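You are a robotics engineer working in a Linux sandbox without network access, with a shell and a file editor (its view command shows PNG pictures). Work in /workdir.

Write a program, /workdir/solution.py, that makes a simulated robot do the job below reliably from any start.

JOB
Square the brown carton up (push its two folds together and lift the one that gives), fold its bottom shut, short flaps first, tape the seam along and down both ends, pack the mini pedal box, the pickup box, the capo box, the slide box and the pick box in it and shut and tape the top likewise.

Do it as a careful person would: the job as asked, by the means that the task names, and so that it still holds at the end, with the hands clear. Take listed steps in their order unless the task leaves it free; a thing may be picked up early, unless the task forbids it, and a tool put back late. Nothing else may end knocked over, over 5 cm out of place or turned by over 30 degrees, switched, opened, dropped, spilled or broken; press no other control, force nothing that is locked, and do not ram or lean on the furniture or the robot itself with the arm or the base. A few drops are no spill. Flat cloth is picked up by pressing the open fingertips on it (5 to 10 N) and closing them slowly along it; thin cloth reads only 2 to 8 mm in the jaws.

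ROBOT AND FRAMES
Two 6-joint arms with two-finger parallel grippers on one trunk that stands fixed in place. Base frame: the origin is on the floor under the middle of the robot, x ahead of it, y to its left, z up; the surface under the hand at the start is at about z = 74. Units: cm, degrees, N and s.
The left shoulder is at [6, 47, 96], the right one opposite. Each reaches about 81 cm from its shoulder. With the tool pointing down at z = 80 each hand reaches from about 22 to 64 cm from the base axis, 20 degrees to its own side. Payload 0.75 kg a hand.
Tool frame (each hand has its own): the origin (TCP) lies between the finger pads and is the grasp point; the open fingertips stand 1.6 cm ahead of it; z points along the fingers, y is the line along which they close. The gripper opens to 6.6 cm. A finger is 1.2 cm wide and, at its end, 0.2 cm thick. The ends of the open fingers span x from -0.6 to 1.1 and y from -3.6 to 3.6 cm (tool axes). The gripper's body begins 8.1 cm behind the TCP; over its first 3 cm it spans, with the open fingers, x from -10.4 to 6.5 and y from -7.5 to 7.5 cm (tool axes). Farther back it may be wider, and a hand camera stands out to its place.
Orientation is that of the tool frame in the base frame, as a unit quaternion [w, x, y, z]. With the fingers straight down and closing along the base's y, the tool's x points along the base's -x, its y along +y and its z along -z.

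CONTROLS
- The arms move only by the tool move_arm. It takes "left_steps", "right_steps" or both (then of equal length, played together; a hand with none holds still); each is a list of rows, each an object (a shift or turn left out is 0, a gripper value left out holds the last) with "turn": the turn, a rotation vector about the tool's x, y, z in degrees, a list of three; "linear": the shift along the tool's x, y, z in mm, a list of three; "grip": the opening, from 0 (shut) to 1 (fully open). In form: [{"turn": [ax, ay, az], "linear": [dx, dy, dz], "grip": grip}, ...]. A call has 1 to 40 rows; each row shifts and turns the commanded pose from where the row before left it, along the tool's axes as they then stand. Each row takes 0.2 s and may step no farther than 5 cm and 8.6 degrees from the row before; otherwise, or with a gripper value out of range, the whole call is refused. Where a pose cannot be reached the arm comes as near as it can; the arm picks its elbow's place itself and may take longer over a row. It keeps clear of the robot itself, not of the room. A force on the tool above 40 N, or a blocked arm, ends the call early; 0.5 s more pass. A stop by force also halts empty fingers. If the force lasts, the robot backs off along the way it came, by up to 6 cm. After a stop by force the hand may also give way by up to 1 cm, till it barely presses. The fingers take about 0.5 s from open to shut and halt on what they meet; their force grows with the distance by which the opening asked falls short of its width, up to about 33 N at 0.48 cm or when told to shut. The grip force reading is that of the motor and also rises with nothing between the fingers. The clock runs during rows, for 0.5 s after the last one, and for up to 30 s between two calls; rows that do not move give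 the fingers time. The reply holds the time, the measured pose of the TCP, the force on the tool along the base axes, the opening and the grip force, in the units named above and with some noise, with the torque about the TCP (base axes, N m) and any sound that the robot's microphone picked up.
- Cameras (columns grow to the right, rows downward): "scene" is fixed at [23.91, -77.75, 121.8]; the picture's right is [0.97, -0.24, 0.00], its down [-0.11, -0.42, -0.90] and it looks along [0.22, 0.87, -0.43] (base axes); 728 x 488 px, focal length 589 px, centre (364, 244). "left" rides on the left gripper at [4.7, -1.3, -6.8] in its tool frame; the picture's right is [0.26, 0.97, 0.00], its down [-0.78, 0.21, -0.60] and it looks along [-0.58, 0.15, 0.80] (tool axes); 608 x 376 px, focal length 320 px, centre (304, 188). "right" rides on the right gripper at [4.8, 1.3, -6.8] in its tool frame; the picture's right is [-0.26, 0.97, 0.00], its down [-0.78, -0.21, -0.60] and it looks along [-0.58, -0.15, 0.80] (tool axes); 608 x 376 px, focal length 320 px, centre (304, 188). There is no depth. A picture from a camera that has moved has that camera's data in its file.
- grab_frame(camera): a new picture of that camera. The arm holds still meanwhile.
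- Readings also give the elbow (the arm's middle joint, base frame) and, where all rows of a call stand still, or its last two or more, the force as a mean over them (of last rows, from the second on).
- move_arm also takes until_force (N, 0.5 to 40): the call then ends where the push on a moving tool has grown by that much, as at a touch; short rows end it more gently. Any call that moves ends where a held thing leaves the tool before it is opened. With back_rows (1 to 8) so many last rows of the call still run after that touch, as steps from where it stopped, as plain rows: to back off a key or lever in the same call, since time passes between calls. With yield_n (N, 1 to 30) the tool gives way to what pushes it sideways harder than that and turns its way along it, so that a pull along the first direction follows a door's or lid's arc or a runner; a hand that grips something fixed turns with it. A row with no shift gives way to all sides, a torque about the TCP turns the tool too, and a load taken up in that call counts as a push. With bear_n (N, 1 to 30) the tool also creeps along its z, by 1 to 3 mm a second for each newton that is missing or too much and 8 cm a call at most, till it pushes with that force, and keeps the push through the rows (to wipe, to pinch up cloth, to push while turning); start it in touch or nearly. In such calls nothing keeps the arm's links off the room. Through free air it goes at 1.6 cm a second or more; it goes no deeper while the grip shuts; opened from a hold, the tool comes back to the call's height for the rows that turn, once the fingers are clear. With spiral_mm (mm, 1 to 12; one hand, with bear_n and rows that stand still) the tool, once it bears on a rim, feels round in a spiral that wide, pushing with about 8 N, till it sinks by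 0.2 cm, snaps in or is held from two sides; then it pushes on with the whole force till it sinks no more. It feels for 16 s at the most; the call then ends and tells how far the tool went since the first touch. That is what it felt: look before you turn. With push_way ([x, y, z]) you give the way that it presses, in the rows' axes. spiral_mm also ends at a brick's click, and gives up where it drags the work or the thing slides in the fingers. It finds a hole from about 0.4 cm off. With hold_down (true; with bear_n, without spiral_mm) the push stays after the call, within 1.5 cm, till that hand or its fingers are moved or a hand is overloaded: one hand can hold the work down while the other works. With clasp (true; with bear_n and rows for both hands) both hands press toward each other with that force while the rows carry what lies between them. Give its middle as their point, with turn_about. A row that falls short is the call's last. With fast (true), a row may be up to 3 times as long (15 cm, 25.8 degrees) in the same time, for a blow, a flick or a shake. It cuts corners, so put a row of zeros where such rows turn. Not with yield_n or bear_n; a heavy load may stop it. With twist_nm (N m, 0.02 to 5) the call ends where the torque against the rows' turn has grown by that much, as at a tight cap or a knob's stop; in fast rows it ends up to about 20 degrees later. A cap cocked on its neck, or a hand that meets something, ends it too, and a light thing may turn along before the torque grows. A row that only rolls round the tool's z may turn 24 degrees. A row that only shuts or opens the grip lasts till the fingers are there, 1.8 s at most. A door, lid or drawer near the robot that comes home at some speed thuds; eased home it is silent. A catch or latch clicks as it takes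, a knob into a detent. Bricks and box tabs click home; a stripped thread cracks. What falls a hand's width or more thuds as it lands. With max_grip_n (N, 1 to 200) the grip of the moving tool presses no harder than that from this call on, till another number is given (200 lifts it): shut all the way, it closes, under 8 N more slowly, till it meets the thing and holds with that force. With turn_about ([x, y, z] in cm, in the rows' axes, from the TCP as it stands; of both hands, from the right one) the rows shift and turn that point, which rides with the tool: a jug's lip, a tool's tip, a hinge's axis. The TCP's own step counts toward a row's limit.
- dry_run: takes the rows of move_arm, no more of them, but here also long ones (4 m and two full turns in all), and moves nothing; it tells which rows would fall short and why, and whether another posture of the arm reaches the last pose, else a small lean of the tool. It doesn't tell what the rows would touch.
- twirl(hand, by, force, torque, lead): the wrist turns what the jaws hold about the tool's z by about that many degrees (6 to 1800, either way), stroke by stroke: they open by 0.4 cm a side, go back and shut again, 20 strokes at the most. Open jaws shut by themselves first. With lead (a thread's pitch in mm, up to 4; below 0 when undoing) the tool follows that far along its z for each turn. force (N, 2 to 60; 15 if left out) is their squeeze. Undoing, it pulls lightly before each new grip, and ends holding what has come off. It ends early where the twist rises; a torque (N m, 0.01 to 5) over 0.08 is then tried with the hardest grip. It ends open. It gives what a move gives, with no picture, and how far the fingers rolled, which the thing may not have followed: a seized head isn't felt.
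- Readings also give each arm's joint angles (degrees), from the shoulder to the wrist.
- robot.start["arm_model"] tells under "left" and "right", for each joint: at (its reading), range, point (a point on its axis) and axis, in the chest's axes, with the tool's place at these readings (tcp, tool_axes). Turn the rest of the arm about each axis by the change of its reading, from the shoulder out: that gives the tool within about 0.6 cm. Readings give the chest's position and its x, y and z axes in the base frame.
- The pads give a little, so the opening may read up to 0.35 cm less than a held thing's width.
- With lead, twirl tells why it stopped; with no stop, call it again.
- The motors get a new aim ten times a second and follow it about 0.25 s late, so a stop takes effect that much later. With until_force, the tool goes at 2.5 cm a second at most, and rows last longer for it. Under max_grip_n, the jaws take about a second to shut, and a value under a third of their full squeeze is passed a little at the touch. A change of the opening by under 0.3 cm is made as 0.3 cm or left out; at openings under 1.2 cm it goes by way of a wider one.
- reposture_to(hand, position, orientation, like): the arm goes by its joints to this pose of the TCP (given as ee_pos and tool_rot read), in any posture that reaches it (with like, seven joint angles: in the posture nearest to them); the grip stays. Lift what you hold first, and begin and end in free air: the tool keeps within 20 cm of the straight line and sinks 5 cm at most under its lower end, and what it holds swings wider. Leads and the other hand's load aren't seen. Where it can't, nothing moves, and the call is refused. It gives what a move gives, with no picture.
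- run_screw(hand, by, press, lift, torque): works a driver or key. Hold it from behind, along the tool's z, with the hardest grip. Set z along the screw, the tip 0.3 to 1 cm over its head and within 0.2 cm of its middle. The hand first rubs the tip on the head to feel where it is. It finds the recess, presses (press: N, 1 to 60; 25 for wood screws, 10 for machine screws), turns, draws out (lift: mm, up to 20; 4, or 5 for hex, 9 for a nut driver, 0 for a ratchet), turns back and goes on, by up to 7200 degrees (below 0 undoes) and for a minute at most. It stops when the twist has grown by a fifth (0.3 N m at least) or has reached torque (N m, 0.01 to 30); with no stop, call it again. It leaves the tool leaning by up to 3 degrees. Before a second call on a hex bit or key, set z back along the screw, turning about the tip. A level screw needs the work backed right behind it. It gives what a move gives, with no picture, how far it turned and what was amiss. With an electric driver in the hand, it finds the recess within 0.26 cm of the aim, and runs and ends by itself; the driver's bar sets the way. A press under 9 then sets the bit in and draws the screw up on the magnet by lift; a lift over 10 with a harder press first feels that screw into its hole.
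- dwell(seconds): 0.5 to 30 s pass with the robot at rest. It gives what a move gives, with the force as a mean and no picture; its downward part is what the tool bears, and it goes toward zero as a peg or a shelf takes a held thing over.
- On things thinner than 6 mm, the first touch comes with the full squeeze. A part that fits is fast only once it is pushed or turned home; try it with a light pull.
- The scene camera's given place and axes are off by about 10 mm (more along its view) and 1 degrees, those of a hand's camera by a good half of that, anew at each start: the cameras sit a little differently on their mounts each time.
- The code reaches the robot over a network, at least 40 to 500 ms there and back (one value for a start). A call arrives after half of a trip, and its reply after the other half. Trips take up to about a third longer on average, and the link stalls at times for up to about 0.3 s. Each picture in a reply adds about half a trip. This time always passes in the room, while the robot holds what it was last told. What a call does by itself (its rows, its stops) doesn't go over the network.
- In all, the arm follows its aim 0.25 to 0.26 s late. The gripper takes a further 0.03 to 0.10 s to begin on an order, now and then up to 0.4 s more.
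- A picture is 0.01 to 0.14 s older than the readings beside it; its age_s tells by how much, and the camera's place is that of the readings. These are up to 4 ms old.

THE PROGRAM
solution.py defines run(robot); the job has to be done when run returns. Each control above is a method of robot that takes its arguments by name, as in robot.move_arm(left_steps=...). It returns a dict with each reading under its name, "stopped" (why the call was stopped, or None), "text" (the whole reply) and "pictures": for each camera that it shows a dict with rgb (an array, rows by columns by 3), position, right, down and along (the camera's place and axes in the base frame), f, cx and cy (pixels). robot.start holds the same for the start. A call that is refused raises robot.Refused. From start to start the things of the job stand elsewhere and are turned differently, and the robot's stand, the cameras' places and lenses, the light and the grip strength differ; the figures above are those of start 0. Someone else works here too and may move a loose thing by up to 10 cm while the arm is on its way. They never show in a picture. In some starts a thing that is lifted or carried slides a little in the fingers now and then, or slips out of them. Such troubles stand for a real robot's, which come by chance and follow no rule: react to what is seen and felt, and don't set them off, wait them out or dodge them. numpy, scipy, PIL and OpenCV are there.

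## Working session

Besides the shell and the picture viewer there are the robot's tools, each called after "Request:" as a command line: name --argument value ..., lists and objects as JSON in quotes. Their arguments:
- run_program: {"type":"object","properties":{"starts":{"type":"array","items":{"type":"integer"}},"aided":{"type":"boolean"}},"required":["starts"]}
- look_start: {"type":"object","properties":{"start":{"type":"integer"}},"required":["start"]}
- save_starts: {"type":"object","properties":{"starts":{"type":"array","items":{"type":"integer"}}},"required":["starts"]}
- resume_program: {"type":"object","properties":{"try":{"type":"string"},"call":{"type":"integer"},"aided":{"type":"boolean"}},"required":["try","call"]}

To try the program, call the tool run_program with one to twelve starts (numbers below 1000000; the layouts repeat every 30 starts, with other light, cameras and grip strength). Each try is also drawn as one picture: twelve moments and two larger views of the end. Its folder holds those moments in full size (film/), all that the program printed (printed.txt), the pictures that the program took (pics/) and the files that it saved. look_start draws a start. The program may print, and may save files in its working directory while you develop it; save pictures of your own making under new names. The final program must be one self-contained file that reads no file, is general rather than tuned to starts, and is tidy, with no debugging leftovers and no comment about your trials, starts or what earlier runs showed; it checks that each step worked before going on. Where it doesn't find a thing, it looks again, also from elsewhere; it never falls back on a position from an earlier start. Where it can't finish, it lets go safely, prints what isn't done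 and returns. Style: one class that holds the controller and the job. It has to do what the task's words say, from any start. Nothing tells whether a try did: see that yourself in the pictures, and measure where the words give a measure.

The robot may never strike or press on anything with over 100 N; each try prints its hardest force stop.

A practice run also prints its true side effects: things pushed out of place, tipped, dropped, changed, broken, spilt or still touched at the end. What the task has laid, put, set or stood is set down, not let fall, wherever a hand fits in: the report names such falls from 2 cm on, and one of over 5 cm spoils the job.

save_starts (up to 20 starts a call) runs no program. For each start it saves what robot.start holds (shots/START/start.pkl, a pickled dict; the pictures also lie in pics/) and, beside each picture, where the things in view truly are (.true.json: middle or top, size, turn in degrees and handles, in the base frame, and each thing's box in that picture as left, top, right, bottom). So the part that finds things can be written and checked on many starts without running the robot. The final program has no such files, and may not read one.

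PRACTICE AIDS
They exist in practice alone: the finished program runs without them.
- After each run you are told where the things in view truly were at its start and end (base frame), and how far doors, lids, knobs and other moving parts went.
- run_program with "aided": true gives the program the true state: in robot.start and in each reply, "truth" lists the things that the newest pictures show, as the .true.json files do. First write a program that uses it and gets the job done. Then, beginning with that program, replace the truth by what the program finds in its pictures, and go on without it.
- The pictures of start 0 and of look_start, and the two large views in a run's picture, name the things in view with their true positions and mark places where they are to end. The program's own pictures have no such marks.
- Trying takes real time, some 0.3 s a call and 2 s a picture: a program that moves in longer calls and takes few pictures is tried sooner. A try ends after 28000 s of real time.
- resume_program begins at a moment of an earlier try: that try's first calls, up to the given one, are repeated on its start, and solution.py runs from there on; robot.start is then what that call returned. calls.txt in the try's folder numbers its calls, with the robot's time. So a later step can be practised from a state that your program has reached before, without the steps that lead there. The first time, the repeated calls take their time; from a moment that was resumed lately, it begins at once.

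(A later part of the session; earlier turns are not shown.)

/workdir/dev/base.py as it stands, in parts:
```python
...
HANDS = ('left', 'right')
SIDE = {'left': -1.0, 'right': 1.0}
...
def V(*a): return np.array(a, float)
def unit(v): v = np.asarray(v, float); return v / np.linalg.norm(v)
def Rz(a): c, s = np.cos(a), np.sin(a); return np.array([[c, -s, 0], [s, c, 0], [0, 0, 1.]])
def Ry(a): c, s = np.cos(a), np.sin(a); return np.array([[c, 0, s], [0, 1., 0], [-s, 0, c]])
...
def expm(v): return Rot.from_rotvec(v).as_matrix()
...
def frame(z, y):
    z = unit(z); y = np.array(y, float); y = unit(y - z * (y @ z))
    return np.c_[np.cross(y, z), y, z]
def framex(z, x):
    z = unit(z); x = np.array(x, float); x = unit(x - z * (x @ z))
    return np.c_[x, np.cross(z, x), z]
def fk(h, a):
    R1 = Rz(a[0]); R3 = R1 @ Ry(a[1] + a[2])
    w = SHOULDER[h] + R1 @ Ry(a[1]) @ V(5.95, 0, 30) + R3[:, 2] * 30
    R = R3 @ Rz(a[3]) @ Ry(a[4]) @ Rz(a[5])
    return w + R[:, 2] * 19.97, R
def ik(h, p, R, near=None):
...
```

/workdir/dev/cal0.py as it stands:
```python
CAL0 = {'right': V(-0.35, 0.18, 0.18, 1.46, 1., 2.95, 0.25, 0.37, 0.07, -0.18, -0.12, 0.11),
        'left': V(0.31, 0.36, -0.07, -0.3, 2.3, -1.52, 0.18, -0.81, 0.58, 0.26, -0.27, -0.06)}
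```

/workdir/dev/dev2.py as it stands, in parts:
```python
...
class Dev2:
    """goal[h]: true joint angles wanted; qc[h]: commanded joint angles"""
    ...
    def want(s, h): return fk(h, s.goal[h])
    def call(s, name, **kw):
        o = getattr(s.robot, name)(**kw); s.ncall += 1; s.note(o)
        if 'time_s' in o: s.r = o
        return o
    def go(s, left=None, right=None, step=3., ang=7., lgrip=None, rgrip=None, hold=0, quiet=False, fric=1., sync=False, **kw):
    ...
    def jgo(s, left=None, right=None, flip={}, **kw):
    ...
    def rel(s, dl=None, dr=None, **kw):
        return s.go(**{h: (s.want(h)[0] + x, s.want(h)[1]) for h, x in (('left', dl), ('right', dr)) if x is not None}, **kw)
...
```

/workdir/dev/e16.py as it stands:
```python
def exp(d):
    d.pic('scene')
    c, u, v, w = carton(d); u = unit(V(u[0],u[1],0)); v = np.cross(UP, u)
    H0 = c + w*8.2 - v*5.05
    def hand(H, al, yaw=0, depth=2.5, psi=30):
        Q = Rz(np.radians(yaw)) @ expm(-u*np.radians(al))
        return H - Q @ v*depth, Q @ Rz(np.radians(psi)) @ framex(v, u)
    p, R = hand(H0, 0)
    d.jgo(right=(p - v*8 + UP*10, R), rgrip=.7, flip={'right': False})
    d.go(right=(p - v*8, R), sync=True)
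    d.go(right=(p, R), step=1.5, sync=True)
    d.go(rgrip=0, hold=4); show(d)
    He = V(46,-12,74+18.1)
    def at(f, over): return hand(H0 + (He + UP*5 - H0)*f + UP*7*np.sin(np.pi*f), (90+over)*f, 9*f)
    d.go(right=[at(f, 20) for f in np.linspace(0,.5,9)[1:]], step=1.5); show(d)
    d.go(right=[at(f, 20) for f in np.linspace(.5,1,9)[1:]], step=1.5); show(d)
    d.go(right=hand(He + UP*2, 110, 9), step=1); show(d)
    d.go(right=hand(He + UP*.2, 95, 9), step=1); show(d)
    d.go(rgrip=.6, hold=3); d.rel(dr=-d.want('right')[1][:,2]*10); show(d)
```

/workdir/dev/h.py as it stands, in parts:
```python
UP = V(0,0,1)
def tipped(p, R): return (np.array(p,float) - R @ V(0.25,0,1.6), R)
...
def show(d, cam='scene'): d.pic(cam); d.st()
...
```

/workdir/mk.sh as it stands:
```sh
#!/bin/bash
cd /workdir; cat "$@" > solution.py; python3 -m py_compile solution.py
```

Request:
resume_program --try "022_start0" --call 54 --aided true

```text
start 0: the program ran to its end; ended at 80 s after 3 calls; force stops 0; side effects: none; picture: runs/025_start0/film.png
truly, at the start (base frame, cm): brown carton middle [43.8, -6.6, 74.2], turned -98.0 degrees; mini pedal box middle [48.1, 26.8, 76.6], turned -7.0 degrees; brown carton inside top [39.4, -6.0, 82.3], turned -98.0 degrees; pickup box middle [62.0, 25.0, 76.0], turned -7.0 degrees; capo box middle [44.0, 18.0, 75.6], turned -9.0 degrees; slide box middle [54.7, 16.7, 76.0], turned -9.0 degrees; pick box middle [64.4, 15.5, 75.4], turned -6.0 degrees; brown carton front bottom flap middle [34.8, -5.3, 74.2], turned to 0.0 degrees (shut 90.0, open 0.0); brown carton left bottom flap middle [35.6, -2.4, 74.8], turned to 0.0 degrees (shut 90.0, open 0.0); brown carton back bottom flap middle [32.5, -21.2, 75.1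], turned to 0.0 degrees (shut 90.0, open 0.0); brown carton left wall middle [44.2, -3.7, 74.8], turned to 2.0 degrees (shut 90.0, open 0.0); brown carton back wall middle [41.5, -22.5, 75.1], turned to 178.0 degrees (shut 90.0, open 0.0); brown carton right bottom flap middle [32.4, -24.2, 74.5], turned to -0.0 degrees (shut 90.0, open 0.0); brown carton right wall middle [41.1, -25.5, 74.5], turned to 2.0 degrees (shut 90.0, open 0.0); brown carton left top flap middle [52.9, -4.9, 74.8], turned to 0.0 degrees (shut 90.0, open 0.0); brown carton front top flap middle [52.9, -8.0, 74.2], turned to 0.0 degrees (shut 90.0, open 0.0)
truly, at the end (base frame, cm): brown carton middle [44.2, -2.4, 74.2], turned -99.0 degrees; brown carton inside top [39.8, -1.7, 82.3], turned -99.0 degrees; capo box middle [44.0, 18.4, 75.6], turned -10.0 degrees; slide box middle [54.7, 16.9, 76.0], turned -10.0 degrees; pick box middle [64.4, 15.6, 75.4], turned -7.0 degrees; brown carton back bottom flap middle [34.4, -6.1, 89.7], turned to 0.0 degrees (shut 90.0, open 0.0); brown carton right bottom flap middle [33.4, -14.6, 81.9], turned to -0.0 degrees (shut 90.0, open 0.0); brown carton back wall middle [43.4, -7.5, 89.7], turned to 109.1 degrees (shut 90.0, open 0.0); blue order tray middle [54.7, 21.6, 74.6], turned -98.0 degrees; brown carton left bottom flap middle [36.9, 7.4, 82.0], turned to 0.4 degrees (shut 90.0, open 0.0); brown carton front bottom flap middle [35.2, -1.0, 74.2], turned to 0.1 degrees (shut 90.0, open 0.0); brown carton right wall middle [42.1, -16.0, 81.9], turned to 70.9 degrees (shut 90.0, open 0.0); brown carton left wall middle [45.5, 6.1, 82.0], turned to 70.9 degrees (shut 90.0, open 0.0); brown carton left top flap middle [54.1, 4.8, 82.0], turned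 to 0.0 degrees (shut 90.0, open 0.0); brown carton back top flap middle [52.4, -8.9, 89.7], turned to 0.0 degrees (shut 90.0, open 0.0); brown carton right top flap middle [50.7, -17.3, 81.9], turned to 0.0 degrees (shut 90.0, open 0.0)
truly, parts that move: brown carton front bottom flap turns from 90 (shut) to 0 (open) degrees: 0 at the start, 0 to 0.1 on the way, 0.1 at the end; brown carton left bottom flap turns from 90 (shut) to 0 (open) degrees: 0 at the start, 0 to 0.4 on the way, 0.4 at the end; brown carton back bottom flap turns from 90 (shut) to 0 (open) degrees: 0 at the start, 0 to 0 on the way, 0 at the end; brown carton left wall turns from 90 (shut) to 0 (open) degrees: 2 at the start, 2 to 70.9 on the way, 70.9 at the end; brown carton back wall turns from 90 (shut) to 0 (open) degrees: 178 at the start, 109.1 to 178 on the way, 109.1 at the end; brown carton right bottom flap turns from 90 (shut) to 0 (open) degrees: -0 at the start, -0 to -0 on the way, -0 at the end; brown carton right wall turns from 90 (shut) to 0 (open) degrees: 2 at the start, 2 to 70.9 on the way, 70.9 at the end; brown carton left top flap turns from 90 (shut) to 0 (open) degrees: 0 at the start, 0 to 0 on the way, 0 at the end
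resumed from /workdir/runs/022_start0/states.pkl 54
#56 r [27.9 -5.6 99.6] err [ 0.  -0.3  0.6] rot [ 0.2 -0.3 -0.1] F [1 1 4] w 4.66 q [  85   17  122 -113   72   50]
#57 r [27.9 -5.6 89.6] err [-0.1  0.2  0.6] rot [-0.3 -0.3  0.4] F [-1 -8  6] w 4.66 q [  85   34  121 -116   78   64]
    ["right hand out of reach, approached as far as the arm can: row 4 (row 4: the arm would meet the robot's body; short by 0.5 cm and 0.0 degrees)"]
Traceback (most recent call last):
  File "solution.py", line 251, in run
    try: exp(d)
         ~~~^^^
  File "solution.py", line 343, in exp
    d.go(right=(p - v*8, R), sync=True)
    ~~~~^^^^^^^^^^^^^^^^^^^^^^^^^^^^^^^
  File "solution.py", line 209, in go
    if 'out of reach' in o['text']: raise RuntimeError('fell short')
                                    ^^^^^^^^^^^^^^^^^^^^^^^^^^^^^^^^
RuntimeError: fell short
```

```bash
cd /workdir; python - <<'E'
s=open('dev/e16.py').read()
s=s.replace("""    d.jgo(right=(p - v*8 + UP*10, R), rgrip=.7, flip={'right': False})
    d.go(right=(p - v*8, R), sync=True)
    d.go(right=(p, R), step=1.5, sync=True)
""","""    R1 = hand(H0, 12)[1]
    d.jgo(right=(p - v*8 + UP*10, R1), rgrip=.9, flip={'right': False})
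    d.go(right=(p - v*8 + UP*.7, R1), sync=True)
    d.go(right=(p, hand(H0, 4)[1]), step=1.5, sync=True)
""")
open('dev/e16.py','w').write(s)
E
./mk.sh dev/base.py dev/cal0.py dev/dev2.py dev/h.py dev/e16.py
```

```text
(no output)
```

Request:
resume_program --try "022_start0" --call 54 --aided true

```text
start 0: the program ran to its end; ended at 97 s after 17 calls; force stops 0; side effects: none; picture: runs/026_start0/film.png
truly, at the start (base frame, cm): brown carton middle [43.8, -6.6, 74.2], turned -98.0 degrees; mini pedal box middle [48.1, 26.8, 76.6], turned -7.0 degrees; brown carton inside top [39.4, -6.0, 82.3], turned -98.0 degrees; pickup box middle [62.0, 25.0, 76.0], turned -7.0 degrees; capo box middle [44.0, 18.0, 75.6], turned -9.0 degrees; slide box middle [54.7, 16.7, 76.0], turned -9.0 degrees; pick box middle [64.4, 15.5, 75.4], turned -6.0 degrees; brown carton front bottom flap middle [34.8, -5.3, 74.2], turned to 0.0 degrees (shut 90.0, open 0.0); brown carton left bottom flap middle [35.6, -2.4, 74.8], turned to 0.0 degrees (shut 90.0, open 0.0); brown carton back bottom flap middle [32.5, -21.2, 75.1], turned to 0.0 degrees (shut 90.0, open 0.0); brown carton left wall middle [44.2, -3.7, 74.8], turned to 2.0 degrees (shut 90.0, open 0.0); brown carton back wall middle [41.5, -22.5, 75.1], turned to 178.0 degrees (shut 90.0, open 0.0); brown carton right bottom flap middle [32.4, -24.2, 74.5], turned to -0.0 degrees (shut 90.0, open 0.0); brown carton right wall middle [41.1, -25.5, 74.5], turned to 2.0 degrees (shut 90.0, open 0.0); brown carton left top flap middle [52.9, -4.9, 74.8], turned to 0.0 degrees (shut 90.0, open 0.0); brown carton front top flap middle [52.9, -8.0, 74.2], turned to 0.0 degrees (shut 90.0,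 open 0.0)
truly, at the end (base frame, cm): brown carton middle [28.9, -10.7, 87.1], turned -77.0 degrees; mini pedal box middle [48.2, 27.1, 76.6], turned -8.0 degrees; brown carton inside top [36.9, -8.9, 91.6], turned -77.0 degrees; pickup box middle [62.1, 25.2, 76.0], turned -8.0 degrees; capo box middle [44.0, 18.4, 75.6], turned -10.0 degrees; slide box middle [54.7, 16.9, 76.0], turned -10.0 degrees; pick box middle [64.4, 15.6, 75.4], turned -7.0 degrees; brown carton back bottom flap middle [45.2, -12.1, 96.3], turned to -0.2 degrees (shut 90.0, open 0.0); brown carton right bottom flap middle [39.5, -22.4, 95.9], turned to -0.6 degrees (shut 90.0, open 0.0); brown carton back wall middle [45.2, -12.1, 87.1], turned to 108.0 degrees (shut 90.0, open 0.0); blue order tray middle [54.7, 21.6, 74.6], turned -98.0 degrees; brown carton right wall middle [39.5, -22.4, 87.1], turned to 72.0 degrees (shut 90.0, open 0.0); brown carton front bottom flap middle [29.0, -10.7, 96.3], turned to 0.1 degrees (shut 90.0, open 0.0); brown carton left bottom flap middle [34.7, -0.5, 95.9], turned to 0.4 degrees (shut 90.0, open 0.0); brown carton back top flap middle [45.1, -12.1, 78.0], turned to 1.3 degrees (shut 90.0, open 0.0); brown carton right top flap middle [39.5, -22.3, 78.4], turned to 0.0 degrees (shut 90.0, open 0.0)
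truly, parts that move: brown carton front bottom flap turns from 90 (shut) to 0 (open) degrees: 0 at the start, 0 to 0.1 on the way, 0.1 at the end; brown carton left bottom flap turns from 90 (shut) to 0 (open) degrees: 0 at the start, 0 to 0.4 on the way, 0.4 at the end; brown carton back bottom flap turns from 90 (shut) to 0 (open) degrees: 0 at the start, -2.7 to 5.3 on the way, -0.2 at the end; brown carton left wall turns from 90 (shut) to 0 (open) degrees: 2 at the start, 2 to 72.4 on the way, 72 at the end; brown carton back wall turns from 90 (shut) to 0 (open) degrees: 178 at the start, 107.6 to 178 on the way, 108 at the end; brown carton right bottom flap turns from 90 (shut) to 0 (open) degrees: -0 at the start, -0.6 to -0 on the way, -0.6 at the end; brown carton right wall turns from 90 (shut) to 0 (open) degrees: 2 at the start, 2 to 72.4 on the way, 72 at the end; brown carton left top flap turns from 90 (shut) to 0 (open) degrees: 0 at the start, 0 to 0 on the way, 0 at the end
resumed from /workdir/runs/022_start0/states.pkl 54
#56 r [27.9 -5.6 99.6] err [-0.  -0.3  0.6] rot [-0.3 -0.1 -0.2] F [1 1 4] w 5.96 q [  84   12  121 -103   62   46]
#57 r [27.9 -5.6 90.3] err [-0.1  0.3  0.2] rot [ 0.2 -0.4  0.7] F [ 0 -3  5] w 5.96 q [  84   27  122 -112   66   64]
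#58 r [35.9 -6.8 89.6] err [ 0.  -0.  -0.2] rot [-0.1  0.5 -0.5] F [-3 -6  6] w 5.96 q [  72   33  120 -127   69   68]
#59 r [35.9 -6.8 89.6] err [0.2 0.1 0. ] rot [ 0.2 -0.6  0.1] F [0 0 2] w 0.25 q [  71   34  120 -128   70   68]
   carton [44.7, -1.9, 74.3] yaw -96.0 tilt 1 walls [68.9, 111.1, 68.9] bot [0.4, -0.0, 0.1, -2.1] top [0.0, 0.0, 0.6, 0.0]
#61 r [ 40.7  -9.5 102.4] err [ 0.1 -0.2 -0.3] rot [-0.8 -0.4  0.3] F [-6 -8 -3] w 0.24 q [ 50   5 102 -15  28 -41]
   carton [33.5, -4.1, 86.8] yaw -93.0 tilt 54 walls [72.2, 107.8, 72.2] bot [0.4, -0.0, 0.1, -1.1] top [0.0, 0.0, 0.6, 0.0]
#63 r [ 46.9 -12.   99.4] err [ 0.2 -0.2 -0.4] rot [-0.4  0.   0.5] F [-18  -9  -5] w 0.24 q [ 28  38  52  34  91 -60]
   carton [30.1, -7.3, 96.6] yaw -91.0 tilt 107 walls [72.4, 107.6, 72.4] bot [0.4, -0.0, 0.1, -2.6] top [0.0, 0.0, 0.6, 0.0]
#65 r [ 46.9 -12.   96.4] err [ 0.2 -0.1 -0.4] rot [-0.1 -0.   0.4] F [3 1 4] w 0.24 q [ 28  39  57  34  86 -63]
   carton [30.2, -7.1, 93.4] yaw -91.0 tilt 107 walls [72.4, 107.6, 72.4] bot [0.4, -0.0, 0.1, -2.7] top [0.0, 0.0, 0.6, 0.0]
#67 r [ 46.2 -12.   94.8] err [-0.   0.1 -0.3] rot [-0.1  0.7 -0.1] F [15 10  3] w 0.25 q [ 31  29  75  30  66 -71]
   carton [30.1, -6.9, 90.2] yaw -91.0 tilt 102 walls [72.4, 107.6, 72.4] bot [0.4, -0.0, 0.1, 5.3] top [0.0, 0.0, 0.6, 3.6]
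#69 r [ 46.2 -12.   94.8] err [-0.  -0.1 -0.3] rot [-0.2  0.2  0.4] F [9 5 0] w 3.95 q [ 31  29  76  29  66 -72]
#70 r [ 47.  -17.  103.4] err [ 0.1 -0.1 -0.7] rot [0.2 1.  0.3] F [ 1  0 -5] w 3.95 q [ 25  23  69  29  80 -70]
   carton [28.9, -10.7, 87.1] yaw -77.0 tilt 90 walls [72.0, 108.0, 72.0] bot [0.4, -0.6, 0.1, -0.2] top [0.0, 0.0, 0.6, 1.3]
```

View /workdir/runs/026_start0/film.png

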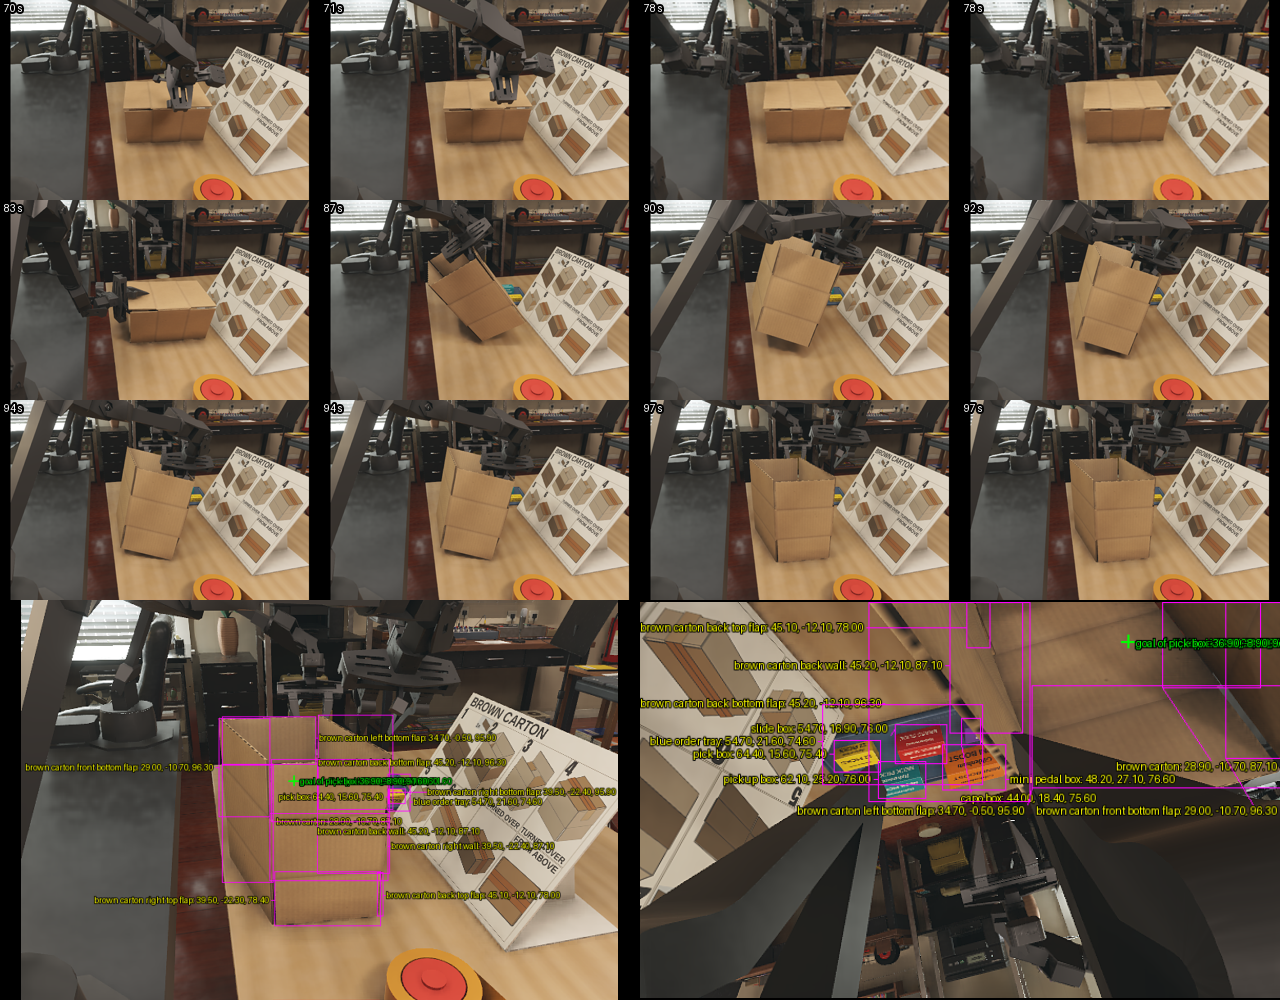

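```bash
cd /workdir; cat >> dev/h.py <<'E'
def hinge(d, name):
    """middle of a flap's hinge, direction of the open flap, inward direction"""
    t = d.truth[name + ' flap']; ax = unit(t['axis']); P = np.array(t['pivot']); r = np.array(t['centre']) - P; r = unit(r - ax*(r@ax))
    o = expm(-ax*np.radians(t['now'])) @ r
    return P, o, np.cross(ax, o)
def flap_tip(P, o, n, ang, r):
    a = np.radians(ang); return P + (o*np.cos(a) + n*np.sin(a))*r - (n*np.cos(a) - o*np.sin(a))*.4
E
cat > dev/e17.py <<'E'
def exp(d):
    G = Rz(np.radians(-99)); u, v = G[:,0], G[:,1]
    def hand(H, al, yaw=0, depth=2.5, psi=30):
        Q = Rz(np.radians(yaw)) @ expm(-u*np.radians(al))
        return H - Q @ v*depth, Q @ Rz(np.radians(psi)) @ framex(v, u)
    He = V(46,-12,74+18.1)
    d.go(right=hand(He + UP*2, 93, 9), step=1); show(d)
    d.go(right=hand(He + UP*.3, 93, 9), step=1); show(d)
    P, o, n = hinge(d, 'left bottom'); print(P, o, n)
    n = V(0,-1,0); Pb = hinge(d, 'back bottom')[0]; P = Pb + V(-7.6, 10.6, -.8)
    R = Ry(np.radians(10)) @ frame(n*np.sin(.4) - UP*np.cos(.4), V(0,1,0))
    def at(a, r=4.): return tipped(flap_tip(P, UP, n, a, r), R)
    d.jgo(left=(at(0)[0] - n*8 + UP*2, R), lgrip=0, flip={'left': False}); show(d)
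    for a0, a1 in ((0,15), (15,45), (45,90)):
        d.go(left=[at(a) for a in np.linspace(a0,a1,5)], step=1); show(d)
    d.go(left=[at(a) for a in np.linspace(90,10,5)], step=1); show(d)
    d.go(left=[at(a) for a in np.linspace(10,140,9)], step=1); show(d)
    d.go(left=[at(a) for a in np.linspace(140,30,5)], step=1); show(d)
    d.call('dwell', seconds=10); show(d)
E
./mk.sh dev/base.py dev/cal0.py dev/dev2.py dev/h.py dev/e17.py
```

```text
(no output)
```

Request:
resume_program --try "026_start0" --call 65 --aided true

```text
start 0: the program ran to its end; ended at 132 s after 20 calls; force stops 0; side effects: order carton back bottom is still touched; order carton left bottom is still touched; picture: runs/027_start0/film.png
truly, at the start (base frame, cm): brown carton middle [43.8, -6.6, 74.2], turned -98.0 degrees; mini pedal box middle [48.1, 26.8, 76.6], turned -7.0 degrees; brown carton inside top [39.4, -6.0, 82.3], turned -98.0 degrees; pickup box middle [62.0, 25.0, 76.0], turned -7.0 degrees; capo box middle [44.0, 18.0, 75.6], turned -9.0 degrees; slide box middle [54.7, 16.7, 76.0], turned -9.0 degrees; pick box middle [64.4, 15.5, 75.4], turned -6.0 degrees; brown carton front bottom flap middle [34.8, -5.3, 74.2], turned to 0.0 degrees (shut 90.0, open 0.0); brown carton left bottom flap middle [35.6, -2.4, 74.8], turned to 0.0 degrees (shut 90.0, open 0.0); brown carton back bottom flap middle [32.5, -21.2, 75.1], turned to 0.0 degrees (shut 90.0, open 0.0); brown carton left wall middle [44.2, -3.7, 74.8], turned to 2.0 degrees (shut 90.0, open 0.0); brown carton back wall middle [41.5, -22.5, 75.1], turned to 178.0 degrees (shut 90.0, open 0.0); brown carton right bottom flap middle [32.4, -24.2, 74.5], turned to -0.0 degrees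 (shut 90.0, open 0.0); brown carton right wall middle [41.1, -25.5, 74.5], turned to 2.0 degrees (shut 90.0, open 0.0); brown carton left top flap middle [52.9, -4.9, 74.8], turned to 0.0 degrees (shut 90.0, open 0.0); brown carton front top flap middle [52.9, -8.0, 74.2], turned to 0.0 degrees (shut 90.0, open 0.0)
truly, at the end (base frame, cm): brown carton middle [31.1, -17.1, 87.4], turned -91.0 degrees; brown carton inside top [39.3, -17.2, 91.7], turned -91.0 degrees; capo box middle [44.0, 18.4, 75.6], turned -10.0 degrees; slide box middle [54.7, 16.9, 76.0], turned -10.0 degrees; pick box middle [64.4, 15.6, 75.4], turned -7.0 degrees; brown carton back bottom flap middle [47.1, -12.5, 96.3], turned to -1.7 degrees (shut 90.0, open 0.0); brown carton left bottom flap middle [39.3, -3.9, 96.0], turned to 5.0 degrees (shut 90.0, open 0.0); brown carton back wall middle [46.8, -12.5, 87.1], turned to 72.5 degrees (shut 90.0, open 0.0); brown carton left wall middle [39.0, -3.6, 87.3], turned to 107.5 degrees (shut 90.0, open 0.0); brown carton right bottom flap middle [39.0, -26.0, 96.0], turned to -0.0 degrees (shut 90.0, open 0.0); brown carton front bottom flap middle [31.3, -17.1, 96.6], turned to 0.1 degrees (shut 90.0, open 0.0); brown carton back top flap middle [46.6, -12.5, 78.0], turned to -0.6 degrees (shut 90.0, open 0.0); brown carton right wall middle [38.8, -25.9, 87.3], turned to 107.5 degrees (shut 90.0, open 0.0); brown carton left top flap middle [38.9, -3.6, 78.6], turned to 0.0 degrees (shut 90.0, open 0.0); brown carton right top flap middle [38.7, -25.9, 78.6], turned to 0.0 degrees (shut 90.0, open 0.0); brown carton front top flap middle [30.9, -17.1, 78.3], turned to -0.1 degrees (shut 90.0, open 0.0)
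truly, parts that move: brown carton front bottom flap turns from 90 (shut) to 0 (open) degrees: 0 at the start, 0 to 0.1 on the way, 0.1 at the end; brown carton left bottom flap turns from 90 (shut) to 0 (open) degrees: 0 at the start, 0 to 12.6 on the way, 5 at the end; brown carton back bottom flap turns from 90 (shut) to 0 (open) degrees: 0 at the start, -5.4 to 0 on the way, -1.7 at the end; brown carton left wall turns from 90 (shut) to 0 (open) degrees: 2 at the start, 2 to 131.4 on the way, 107.5 at the end; brown carton back wall turns from 90 (shut) to 0 (open) degrees: 178 at the start, 48.6 to 178 on the way, 72.5 at the end; brown carton right bottom flap turns from 90 (shut) to 0 (open) degrees: -0 at the start, -0 to -0 on the way, -0 at the end; brown carton right wall turns from 90 (shut) to 0 (open) degrees: 2 at the start, 2 to 131.4 on the way, 107.5 at the end; brown carton left top flap turns from 90 (shut) to 0 (open) degrees: 0 at the start, 0 to 0 on the way, 0 at the end
resumed from /workdir/runs/026_start0/states.pkl 65
#66 r [ 46.1 -12.   96.6] err [ 0.1 -0.1 -1. ] rot [-0.3  0.9  0.4] F [14  9 -1] w 0.24 q [ 31  28  75  28  66 -71]
   carton [31.0, -7.1, 88.1] yaw -91.0 tilt 90 walls [72.4, 107.6, 72.4] bot [0.4, -0.0, 0.1, -2.8] top [0.0, 0.0, None, 0.0]
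#68 r [ 46.1 -12.   94.9] err [0.1 0.2 0.2] rot [ 0.5 -0.   0.3] F [3 3 8] w 0.24 q [ 32  27  77  29  63 -72]
   carton [31.0, -6.8, 87.4] yaw -91.0 tilt 90 walls [72.4, 107.6, 72.4] bot [0.4, -0.0, 0.1, -2.8] top [0.0, 0.0, None, 0.0]
[38.9  1.8 92.3] [-0.01 -0.02  1.  ] [-0.31 -0.95 -0.02]
#70 l [39.4  7.7 99. ] err [0.1 0.1 0.1] rot [ 0.1 -0.3  0.3] F [-10   9  -5] w 0.0 q [-41  25  70 -24  74 -37]
   carton [30.9, -6.8, 87.3] yaw -90.0 tilt 90 walls [72.1, 107.9, 72.1] bot [0.4, -0.0, 0.1, -2.8] top [0.0, 0.0, None, -0.0]
#72 l [39.4 -1.3 97. ] err [0.2 0.3 0.2] rot [ 0.4 -0.2  0.4] F [-15  17  -1] w 0.0 q [-48  42  46 -22  79 -47]
   carton [30.3, -14.5, 87.2] yaw -90.0 tilt 90 walls [99.4, 80.6, 99.4] bot [4.6, -0.0, 0.1, -2.6] top [0.0, 0.0, None, -0.0]
#74 l [39.4 -3.2 96.1] err [0.4 0.3 0.3] rot [ 0.3 -0.3  0.6] F [-14  20  -3] w 0.0 q [-49  47  38 -21  81 -50]
   carton [31.3, -17.9, 87.1] yaw -90.0 tilt 90 walls [111.6, 68.4, 111.6] bot [10.9, -0.0, 0.1, -2.6] top [0.0, 0.0, None, 0.3]
#76 l [39.4 -4.7 93.4] err [0.5 0.3 0.9] rot [-0.5 -1.1  0.3] F [ 3  3 12] w 0.0 q [-50  50  36 -21  79 -49]
   carton [33.0, -21.2, 87.1] yaw -90.0 tilt 90 walls [123.5, 56.5, 123.5] bot [12.6, -0.0, 0.1, -5.4] top [0.0, 0.0, 0.1, 1.5]
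#78 l [39.4 -1.  97. ] err [ 0.  -0.  -0.9] rot [ 0.8  0.2 -0.1] F [ 17 -18   3] w 0.0 q [-48  42  47 -22  78 -46]
   carton [30.4, -13.7, 87.4] yaw -90.0 tilt 91 walls [94.8, 85.2, 94.8] bot [3.3, -0.0, 0.1, -1.9] top [0.0, 0.0, 0.1, -0.2]
#80 l [39.4 -3.6 90.2] err [-0.3 -0.5  1.3] rot [-1.4 -1.1 -1. ] F [ 11 -15   8] w 0.0 q [-50  47  47 -23  71 -45]
   carton [34.4, -23.0, 87.2] yaw -90.0 tilt 90 walls [131.4, 48.6, 131.4] bot [3.2, -0.0, 0.1, -2.8] top [0.0, 0.0, -0.1, 2.1]
#82 l [39.4 -2.3 96.7] err [-0. -0. -1.] rot [ 0.9  0.4 -0.4] F [ 17 -20   3] w 0.0 q [-49  46  41 -22  80 -48]
   carton [31.2, -17.4, 87.4] yaw -91.0 tilt 91 walls [108.6, 71.4, 108.6] bot [5.0, -0.0, 0.1, -1.8] top [0.0, 0.0, -0.1, -0.6]
   carton [31.1, -17.1, 87.4] yaw -91.0 tilt 91 walls [107.5, 72.5, 107.5] bot [5.0, -0.0, 0.1, -1.7] top [0.0, 0.0, -0.1, -0.6]
```

```bash
cd /workdir; cat >> dev/h.py <<'E'
def standing(d, end='bottom'):
    """centre at the short hinges' height, u (toward the right wall), from truth"""
    L, R = hinge(d, 'left ' + end)[0], hinge(d, 'right ' + end)[0]; u = R - L; u[2] = 0
    return (L + R)/2, unit(u)
E
cat > dev/e18.py <<'E'
def exp(d):
    d.go(rgrip=.7, hold=3); d.rel(dr=-d.want('right')[1][:,2]*9, sync=True); show(d)
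    c, u = standing(d); f = np.cross(UP, u); print(c, u)
    def at(a, r=6., out=0, up=0):
        H = {}
        for h in HANDS:
            s = SIDE[h]; n = -s*u; R = expm(u*np.radians(-8)) @ frame(n*np.sin(.45) - UP*np.cos(.45), -u)
            H[h] = tipped(flap_tip(c - n*10.6, UP, n, a, r) - n*out + UP*up, R)
        return H
    d.jgo(**at(0, out=5, up=7), lgrip=0, rgrip=0, flip={'left': False, 'right': False}); d.go(**at(0, out=3), sync=True); show(d)
    def to(a0, a1):
        W = [at(a, np.interp(a, [60,120], [6,4.5])) for a in np.linspace(a0,a1,int(abs(a1-a0)/10)+2)]
        d.go(**{h: [w[h] for w in W] for h in HANDS}, step=1, quiet=a1<a0); show(d)
    to(0,20); to(20,45); to(45,90); to(90,10); to(10,140); to(140,30)
    d.call('dwell', seconds=10); show(d)
E
./mk.sh dev/base.py dev/cal0.py dev/dev2.py dev/h.py dev/e18.py
```

```text
(no output)
```

Request:
resume_program --try "027_start0" --call 68 --aided true

```text
start 0: the program ran to its end; ended at 135 s after 20 calls; force stops 0; side effects: none; picture: runs/028_start0/film.png
truly, at the start (base frame, cm): brown carton middle [43.8, -6.6, 74.2], turned -98.0 degrees; mini pedal box middle [48.1, 26.8, 76.6], turned -7.0 degrees; brown carton inside top [39.4, -6.0, 82.3], turned -98.0 degrees; pickup box middle [62.0, 25.0, 76.0], turned -7.0 degrees; capo box middle [44.0, 18.0, 75.6], turned -9.0 degrees; slide box middle [54.7, 16.7, 76.0], turned -9.0 degrees; pick box middle [64.4, 15.5, 75.4], turned -6.0 degrees; brown carton front bottom flap middle [34.8, -5.3, 74.2], turned to 0.0 degrees (shut 90.0, open 0.0); brown carton left bottom flap middle [35.6, -2.4, 74.8], turned to 0.0 degrees (shut 90.0, open 0.0); brown carton back bottom flap middle [32.5, -21.2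, 75.1], turned to 0.0 degrees (shut 90.0, open 0.0); brown carton left wall middle [44.2, -3.7, 74.8], turned to 2.0 degrees (shut 90.0, open 0.0); brown carton back wall middle [41.5, -22.5, 75.1], turned to 178.0 degrees (shut 90.0, open 0.0); brown carton right bottom flap middle [32.4, -24.2, 74.5], turned to -0.0 degrees (shut 90.0, open 0.0); brown carton right wall middle [41.1, -25.5, 74.5], turned to 2.0 degrees (shut 90.0, open 0.0); brown carton left top flap middle [52.9, -4.9, 74.8], turned to 0.0 degrees (shut 90.0, open 0.0); brown carton front top flap middle [52.9, -8.0, 74.2], turned to 0.0 degrees (shut 90.0, open 0.0)
truly, at the end (base frame, cm): brown carton middle [30.5, -9.2, 87.1], turned -90.0 degrees; mini pedal box middle [48.2, 27.1, 76.6], turned -8.0 degrees; brown carton inside top [38.7, -9.2, 91.6], turned -90.0 degrees; pickup box middle [62.1, 25.2, 76.0], turned -8.0 degrees; capo box middle [44.0, 18.4, 75.6], turned -10.0 degrees; slide box middle [54.7, 16.9, 76.0], turned -10.0 degrees; pick box middle [64.4, 15.6, 75.4], turned -7.0 degrees; brown carton left bottom flap middle [38.6, -2.1, 93.3], turned to 68.1 degrees (shut 90.0, open 0.0); brown carton right bottom flap middle [38.8, -16.9, 93.3], turned to 68.5 degrees (shut 90.0, open 0.0); brown carton left wall middle [38.8, 1.7, 87.1], turned to 87.5 degrees (shut 90.0, open 0.0); brown carton back bottom flap middle [47.0, -9.9, 96.3], turned to -1.5 degrees (shut 90.0, open 0.0); brown carton right wall middle [38.7, -20.7, 87.1], turned to 87.5 degrees (shut 90.0, open 0.0); brown carton front bottom flap middle [30.4, -9.2, 96.3], turned to -1.5 degrees (shut 90.0, open 0.0); brown carton back wall middle [46.9, -9.9, 87.1], turned to 92.5 degrees (shut 90.0, open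 0.0); brown carton left top flap middle [38.8, 1.6, 78.4], turned to 0.0 degrees (shut 90.0, open 0.0); brown carton right top flap middle [38.7, -20.7, 78.4], turned to 0.0 degrees (shut 90.0, open 0.0)
truly, parts that move: brown carton front bottom flap turns from 90 (shut) to 0 (open) degrees: 0 at the start, -6.9 to 0.1 on the way, -1.5 at the end; brown carton left bottom flap turns from 90 (shut) to 0 (open) degrees: 0 at the start, 0 to 127.8 on the way, 68.1 at the end; brown carton back bottom flap turns from 90 (shut) to 0 (open) degrees: 0 at the start, -7.2 to 0 on the way, -1.5 at the end; brown carton left wall turns from 90 (shut) to 0 (open) degrees: 2 at the start, 2 to 87.5 on the way, 87.5 at the end; brown carton back wall turns from 90 (shut) to 0 (open) degrees: 178 at the start, 92.5 to 178 on the way, 92.5 at the end; brown carton right bottom flap turns from 90 (shut) to 0 (open) degrees: -0 at the start, -0.7 to 128.7 on the way, 68.5 at the end; brown carton right wall turns from 90 (shut) to 0 (open) degrees: 2 at the start, 2 to 87.5 on the way, 87.5 at the end; brown carton left top flap turns from 90 (shut) to 0 (open) degrees: 0 at the start, 0 to 0 on the way, 0 at the end
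, -7.0, 87.1] yaw -91.0 tilt 90 walls [72.3, 107.7, 72.3] bot [0.4, -0.7, 0.1, -1.3] top [None, 0.0, None, 0.0]
[39.05 -9.6  91.8 ] [-0.02 -1.    0.  ]
#72 l [ 39.9   7.1 106.2] err [-0.1  0.1  0.7] rot [-0.2 -0.7  0.3] F [-9  7 -8] w 0.0 q [-41  24  58 -24  83 -40]
#72 r [ 39.1 -26.3 106.2] err [-0.1 -0.1  0.3] rot [ 0.1 -0.4  0.2] F [11  6  2] w 0.0 q [19  2 90 26 85 17]
#73 l [39.8  5.1 99.2] err [ 0.1 -0.2 -0.4] rot [ 0.2  0.2 -0.2] F [ 2 -1  5] w 0.0 q [-43  29  66 -25  72 -37]
#73 r [ 39.2 -24.3  99.2] err [0.1 0.2 0.3] rot [ 0.4 -0.5 -0.5] F [2 0 5] w 0.0 q [22  6 99 27 72 14]
   carton [31.3, -7.0, 87.1] yaw -91.0 tilt 90 walls [72.3, 107.7, 72.3] bot [0.4, -0.7, 0.1, -1.3] top [0.0, 0.0, 0.6, 0.0]
#75 l [39.7  0.  99. ] err [0.7 0.8 0. ] rot [ 0.4 -0.3  0.8] F [-11  19  -1] w 0.0 q [-46  36  53 -23  76 -43]
#75 r [ 39.3 -19.2  99. ] err [ 0.3 -0.6 -0.1] rot [-0.6 -0.1 -0.8] F [-11 -12   1] w 0.0 q [28 10 94 26 70 20]
   carton [31.2, -6.9, 87.1] yaw -91.0 tilt 90 walls [72.7, 107.3, 72.7] bot [16.2, 17.9, -2.7, -3.3] top [0.0, 0.0, 0.6, 0.2]
#77 l [39.7 -2.3 97.7] err [0.9 0.8 0.2] rot [ 0.4 -0.5  0.9] F [-12  20  -2] w 0.0 q [-48  41  46 -22  77 -45]
#77 r [ 39.3 -16.9  97.7] err [ 0.4 -0.7  0.1] rot [-0.9 -0.2 -0.8] F [-10 -14   3] w 0.0 q [31 13 92 25 68 22]
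   carton [31.0, -7.6, 87.1] yaw -91.0 tilt 90 walls [78.3, 101.7, 78.3] bot [39.1, 40.2, -6.9, -7.2] top [0.0, 0.0, 0.6, 0.3]
#79 l [39.6 -3.6 93.6] err [0.7 0.2 0.7] rot [-1.  -0.7  0.9] F [12 -9 10] w 0.0 q [-49  44  47 -23  71 -44]
#79 r [ 39.4 -15.7  93.6] err [-0.2  0.3  0.6] rot [ 0.8 -0.4  0.1] F [ 0  2 12] w 0.0 q [33 16 95 28 61 20]
   carton [30.6, -8.9, 87.1] yaw -91.0 tilt 90 walls [87.3, 92.7, 87.3] bot [79.6, 81.4, -1.7, -2.5] top [0.0, 0.0, 2.0, -0.1]
   carton [30.5, -9.0, 87.1] yaw -90.0 tilt 90 walls [86.5, 93.5, 86.5] bot [40.2, 41.3, -1.5, -1.5] top [0.0, 0.0, 1.7, -0.3]
#83 l [39.7 -1.5 90. ] err [-0.3 -0.5  0. ] rot [-0.8 -0.  -0.4] F [ 14 -19   2] w 0.0 q [-48  42  60 -26  63 -38]
#83 r [ 39.3 -17.7  90. ] err [-0.1  0.5  0.2] rot [ 0.5 -0.1  0.5] F [2 5 9] w 0.0 q [ 31  18 101  30  56  13]
   carton [30.5, -9.2, 87.1] yaw -90.0 tilt 90 walls [87.5, 92.5, 87.5] bot [127.8, 128.7, -1.5, -1.5] top [0.0, 0.0, 1.7, -0.4]
   carton [30.5, -9.2, 87.1] yaw -90.0 tilt 90 walls [87.5, 92.5, 87.5] bot [68.1, 68.5, -1.5, -1.5] top [0.0, 0.0, 1.5, -0.2]
   carton [30.5, -9.2, 87.1] yaw -90.0 tilt 90 walls [87.5, 92.5, 87.5] bot [68.1, 68.5, -1.5, -1.5] top [0.0, 0.0, 1.5, -0.2]
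```

```bash
cd /workdir
cat > dev/e19.py <<'E'
def exp(d):
    G = Rz(np.radians(-99)); u, v = G[:,0], G[:,1]
    def hand(H, al, yaw=0, depth=2.5, psi=30):
        Q = Rz(np.radians(yaw)) @ expm(-u*np.radians(al))
        return H - Q @ v*depth, Q @ Rz(np.radians(psi)) @ framex(v, u)
    H0 = d.want('right')[0] + v*2.5; Y = -45; G2 = Rz(np.radians(Y))
    He = V(39,-15,74+18.1) + G2 @ V(2.5, 7.8, 0)
    def at(f): return hand(H0 + (He + UP*3 - H0)*f + UP*8*np.sin(np.pi*f), 93*f, -3*(1-f) + (Y+96)*f*f)
    d.go(right=[at(f) for f in np.linspace(0,1,17)[1:]], step=1.5, sync=True)
    d.go(right=hand(He + UP*.1, 93, Y+96), step=1)
    d.go(rgrip=.7, hold=3, quiet=True); d.rel(dr=-d.want('right')[1][:,2]*9, sync=True, quiet=True); show(d)
    c, u = standing(d); f = np.cross(UP, u); print(c, u)
    def at(a, r=6., out=0, up=0):
        H = {}
        for h in HANDS:
            s = SIDE[h]; n = -s*u; R = expm(u*np.radians(8*s)) @ frame(n*np.sin(.45) - UP*np.cos(.45), -u)
            H[h] = tipped(flap_tip(c - n*10.6, UP, n, a, r) - n*out + UP*up, R)
        return H
    d.jgo(**at(0, out=5, up=7), lgrip=0, rgrip=0, flip={'left': False, 'right': False}); d.go(**at(0, out=3), sync=True, quiet=True)
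    def to(a0, a1):
        W = [at(a, np.interp(a, [60,120], [6,4.5])) for a in np.linspace(a0,a1,int(abs(a1-a0)/10)+2)]
        d.go(**{h: [w[h] for w in W] for h in HANDS}, step=1, quiet=a1<a0); show(d)
    to(0,150); to(150,40); to(40,150); d.call('dwell', seconds=15); show(d); to(150,40)
E
./mk.sh dev/base.py dev/cal0.py dev/dev2.py dev/h.py dev/e19.py
```

```text
(no output)
```

Request:
resume_program --try "026_start0" --call 59 --aided true

```text
start 0: the program ran to its end; ended at 93 s after 3 calls; force stops 0; side effects: none; picture: runs/029_start0/film.png
truly, at the start (base frame, cm): brown carton middle [43.8, -6.6, 74.2], turned -98.0 degrees; mini pedal box middle [48.1, 26.8, 76.6], turned -7.0 degrees; brown carton inside top [39.4, -6.0, 82.3], turned -98.0 degrees; pickup box middle [62.0, 25.0, 76.0], turned -7.0 degrees; capo box middle [44.0, 18.0, 75.6], turned -9.0 degrees; slide box middle [54.7, 16.7, 76.0], turned -9.0 degrees; pick box middle [64.4, 15.5, 75.4], turned -6.0 degrees; brown carton front bottom flap middle [34.8, -5.3, 74.2], turned to 0.0 degrees (shut 90.0, open 0.0); brown carton left bottom flap middle [35.6, -2.4, 74.8], turned to 0.0 degrees (shut 90.0, open 0.0); brown carton back bottom flap middle [32.5, -21.2, 75.1], turned to 0.0 degrees (shut 90.0, open 0.0); brown carton left wall middle [44.2, -3.7, 74.8], turned to 2.0 degrees (shut 90.0, open 0.0); brown carton back wall middle [41.5, -22.5, 75.1], turned to 178.0 degrees (shut 90.0, open 0.0); brown carton right bottom flap middle [32.4, -24.2, 74.5], turned to -0.0 degrees (shut 90.0, open 0.0); brown carton right wall middle [41.1, -25.5, 74.5], turned to 2.0 degrees (shut 90.0, open 0.0); brown carton left top flap middle [52.9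, -4.9, 74.8], turned to 0.0 degrees (shut 90.0, open 0.0); brown carton front top flap middle [52.9, -8.0, 74.2], turned to 0.0 degrees (shut 90.0, open 0.0)
truly, at the end (base frame, cm): brown carton middle [31.7, -17.9, 87.1], turned -48.0 degrees; brown carton inside top [37.8, -12.4, 91.6], turned -48.0 degrees; capo box middle [44.0, 18.4, 75.6], turned -10.0 degrees; slide box middle [54.7, 16.9, 76.0], turned -10.0 degrees; pick box middle [64.4, 15.6, 75.4], turned -7.0 degrees; brown carton back bottom flap middle [46.6, -10.8, 96.3], turned to -1.5 degrees (shut 90.0, open 0.0); brown carton back wall middle [46.5, -10.9, 87.1], turned to 107.3 degrees (shut 90.0, open 0.0); brown carton right bottom flap middle [46.5, -22.7, 95.9], turned to -0.0 degrees (shut 90.0, open 0.0); brown carton right wall middle [46.5, -22.7, 87.1], turned to 72.7 degrees (shut 90.0, open 0.0); brown carton left bottom flap middle [31.6, -6.1, 95.9], turned to 0.4 degrees (shut 90.0, open 0.0); brown carton front bottom flap middle [31.7, -17.9, 96.3], turned to 0.1 degrees (shut 90.0, open 0.0); brown carton back top flap middle [46.5, -10.9, 78.0], turned to 0.3 degrees (shut 90.0, open 0.0); blue order tray middle [54.7, 21.6, 74.6], turned -98.0 degrees; brown carton left wall middle [31.6, -6.1, 87.1], turned to 72.7 degrees (shut 90.0, open 0.0); brown carton right top flap middle [46.5, -22.7, 78.4], turned to 0.0 degrees (shut 90.0, open 0.0); brown carton left top flap middle [31.6, -6.1, 78.4], turned to 0.0 degrees (shut 90.0, open 0.0)
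truly, parts that move: brown carton front bottom flap turns from 90 (shut) to 0 (open) degrees: 0 at the start, 0 to 0.1 on the way, 0.1 at the end; brown carton left bottom flap turns from 90 (shut) to 0 (open) degrees: 0 at the start, 0 to 0.4 on the way, 0.4 at the end; brown carton back bottom flap turns from 90 (shut) to 0 (open) degrees: 0 at the start, -2.1 to 0 on the way, -1.5 at the end; brown carton left wall turns from 90 (shut) to 0 (open) degrees: 2 at the start, 2 to 73.1 on the way, 72.7 at the end; brown carton back wall turns from 90 (shut) to 0 (open) degrees: 178 at the start, 106.9 to 178 on the way, 107.3 at the end; brown carton right bottom flap turns from 90 (shut) to 0 (open) degrees: -0 at the start, -0 to -0 on the way, -0 at the end; brown carton right wall turns from 90 (shut) to 0 (open) degrees: 2 at the start, 2 to 73.1 on the way, 72.7 at the end; brown carton left top flap turns from 90 (shut) to 0 (open) degrees: 0 at the start, 0 to 0 on the way, 0 at the end
resumed from /workdir/runs/026_start0/states.pkl 59
#60 r [ 46.4 -11.2  97.6] err [ 0.1 -0.1 -0.3] rot [-0.1  0.2  0. ] F [-20 -12  -6] w 0.24 q [ 32  47  37  28 102 -98]
#61 r [ 46.4 -11.2  94.7] err [-0.1  0.3  0.4] rot [ 0.4 -0.1  0.2] F [17 13  7] w 0.24 q [  32   46   43   28   97 -101]
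n.py", line 355, in exp
    d.go(rgrip=.7, hold=3, quiet=True); d.rel(dr=-d.want('right')[1][:,2]*9, sync=True, quiet=True); show(d)
                                        ~~~~~^^^^^^^^^^^^^^^^^^^^^^^^^^^^^^^^^^^^^^^^^^^^^^^^^^^^^^
  File "solution.py", line 231, in rel
    return s.go(**{h: (s.want(h)[0] + x, s.want(h)[1]) for h, x in (('left', dl), ('right', dr)) if x is not None}, **kw)
           ~~~~^^^^^^^^^^^^^^^^^^^^^^^^^^^^^^^^^^^^^^^^^^^^^^^^^^^^^^^^^^^^^^^^^^^^^^^^^^^^^^^^^^^^^^^^^^^^^^^^^^^^^^^^^^
  File "solution.py", line 175, in go
    raise RuntimeError(f'unreachable {h} {p} {None if a is None else np.degrees(a)}')
RuntimeError: unreachable right [ 49.69 -14.24 102.48] None
```

```bash
cd /workdir; python - <<'E'
s=open('dev/e19.py').read()
a=s.index("    G = Rz"); b=s.index("    c, u = standing")
s=s[:a]+"""    u = Rz(np.radians(-48))[:,0]; p, R = d.want('right'); R2 = expm(np.cross(UP,u)*np.radians(20)) @ R
    d.go(right=[(p + UP*3, R), (p + UP*8 + u*3, R2), (p + UP*9 + V(-3,-15,0), R2)], sync=True); show(d)
"""+s[b:]
open('dev/e20.py','w').write(s)
E
./mk.sh dev/base.py dev/cal0.py dev/dev2.py dev/h.py dev/e20.py
cat > tmp/t.py <<'E'
exec(open('/workdir/dev/base.py').read()); exec(open('/workdir/dev/h.py').read())
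u = Rz(np.radians(-48))[:,0]; c=V(39,-14.4,91.8)
p,R=fk('right',np.radians([32,46,43,28,97,-101]));R2 = expm(np.cross(UP,u)*np.radians(20)) @ R
print(R[:,2],R2[:,2],[ik('right',*x) for x in [(p + UP*3, R), (p + UP*8 + u*3, R2), (p + UP*9 + V(-3,-15,0), R2)]])
def at(a, r=6., out=0, up=0):
    H = {}
    for h in HANDS:
        s = SIDE[h]; n = -s*u; R = expm(u*np.radians(8*s)) @ frame(n*np.sin(.45) - UP*np.cos(.45), -u)
        H[h] = tipped(flap_tip(c - n*10.6, UP, n, a, r) - n*out + UP*up, R)
    return H
for H in (at(0,out=5,up=7),at(0,out=3),at(90),at(140)):
    print({h:(None if (a:=ik(h,*H[h])) is None else np.degrees(a).round(), H[h][1][:,0].round(1)) for h in H})
E
python tmp/t.py
```

```text
[-0.34  0.34 -0.88] [-0.52  0.54 -0.66] [array([ 0.56,  0.82,  0.62,  0.5 ,  1.79, -1.71]), None, array([ 0.22,  0.48,  1.16,  0.75,  1.92, -2.03])]
{'left': (array([ -66.,   17.,   71.,    1.,   65., -110.]), array([-0.7, -0.7,  0.1])), 'right': (array([ 14.,  30.,  51.,  27., 104., -24.]), array([-0.7, -0.7, -0.1]))}
{'left': (array([ -65.,   22.,   77.,    1.,   54., -109.]), array([-0.7, -0.7,  0.1])), 'right': (array([ 16.,  27.,  69.,  26.,  89., -29.]), array([-0.7, -0.7, -0.1]))}
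{'left': (array([ -62.,   45.,   48.,   -1.,   60., -106.]), array([-0.7, -0.7,  0.1])), 'right': (array([ 27.,  23.,  86.,  28.,  72., -26.]), array([-0.7, -0.7, -0.1]))}
{'left': (array([ -63.,   42.,   62.,   -1.,   49., -106.]), array([-0.7, -0.7,  0.1])), 'right': (array([ 25.,  27.,  89.,  29.,  67., -31.]), array([-0.7, -0.7, -0.1]))}
```

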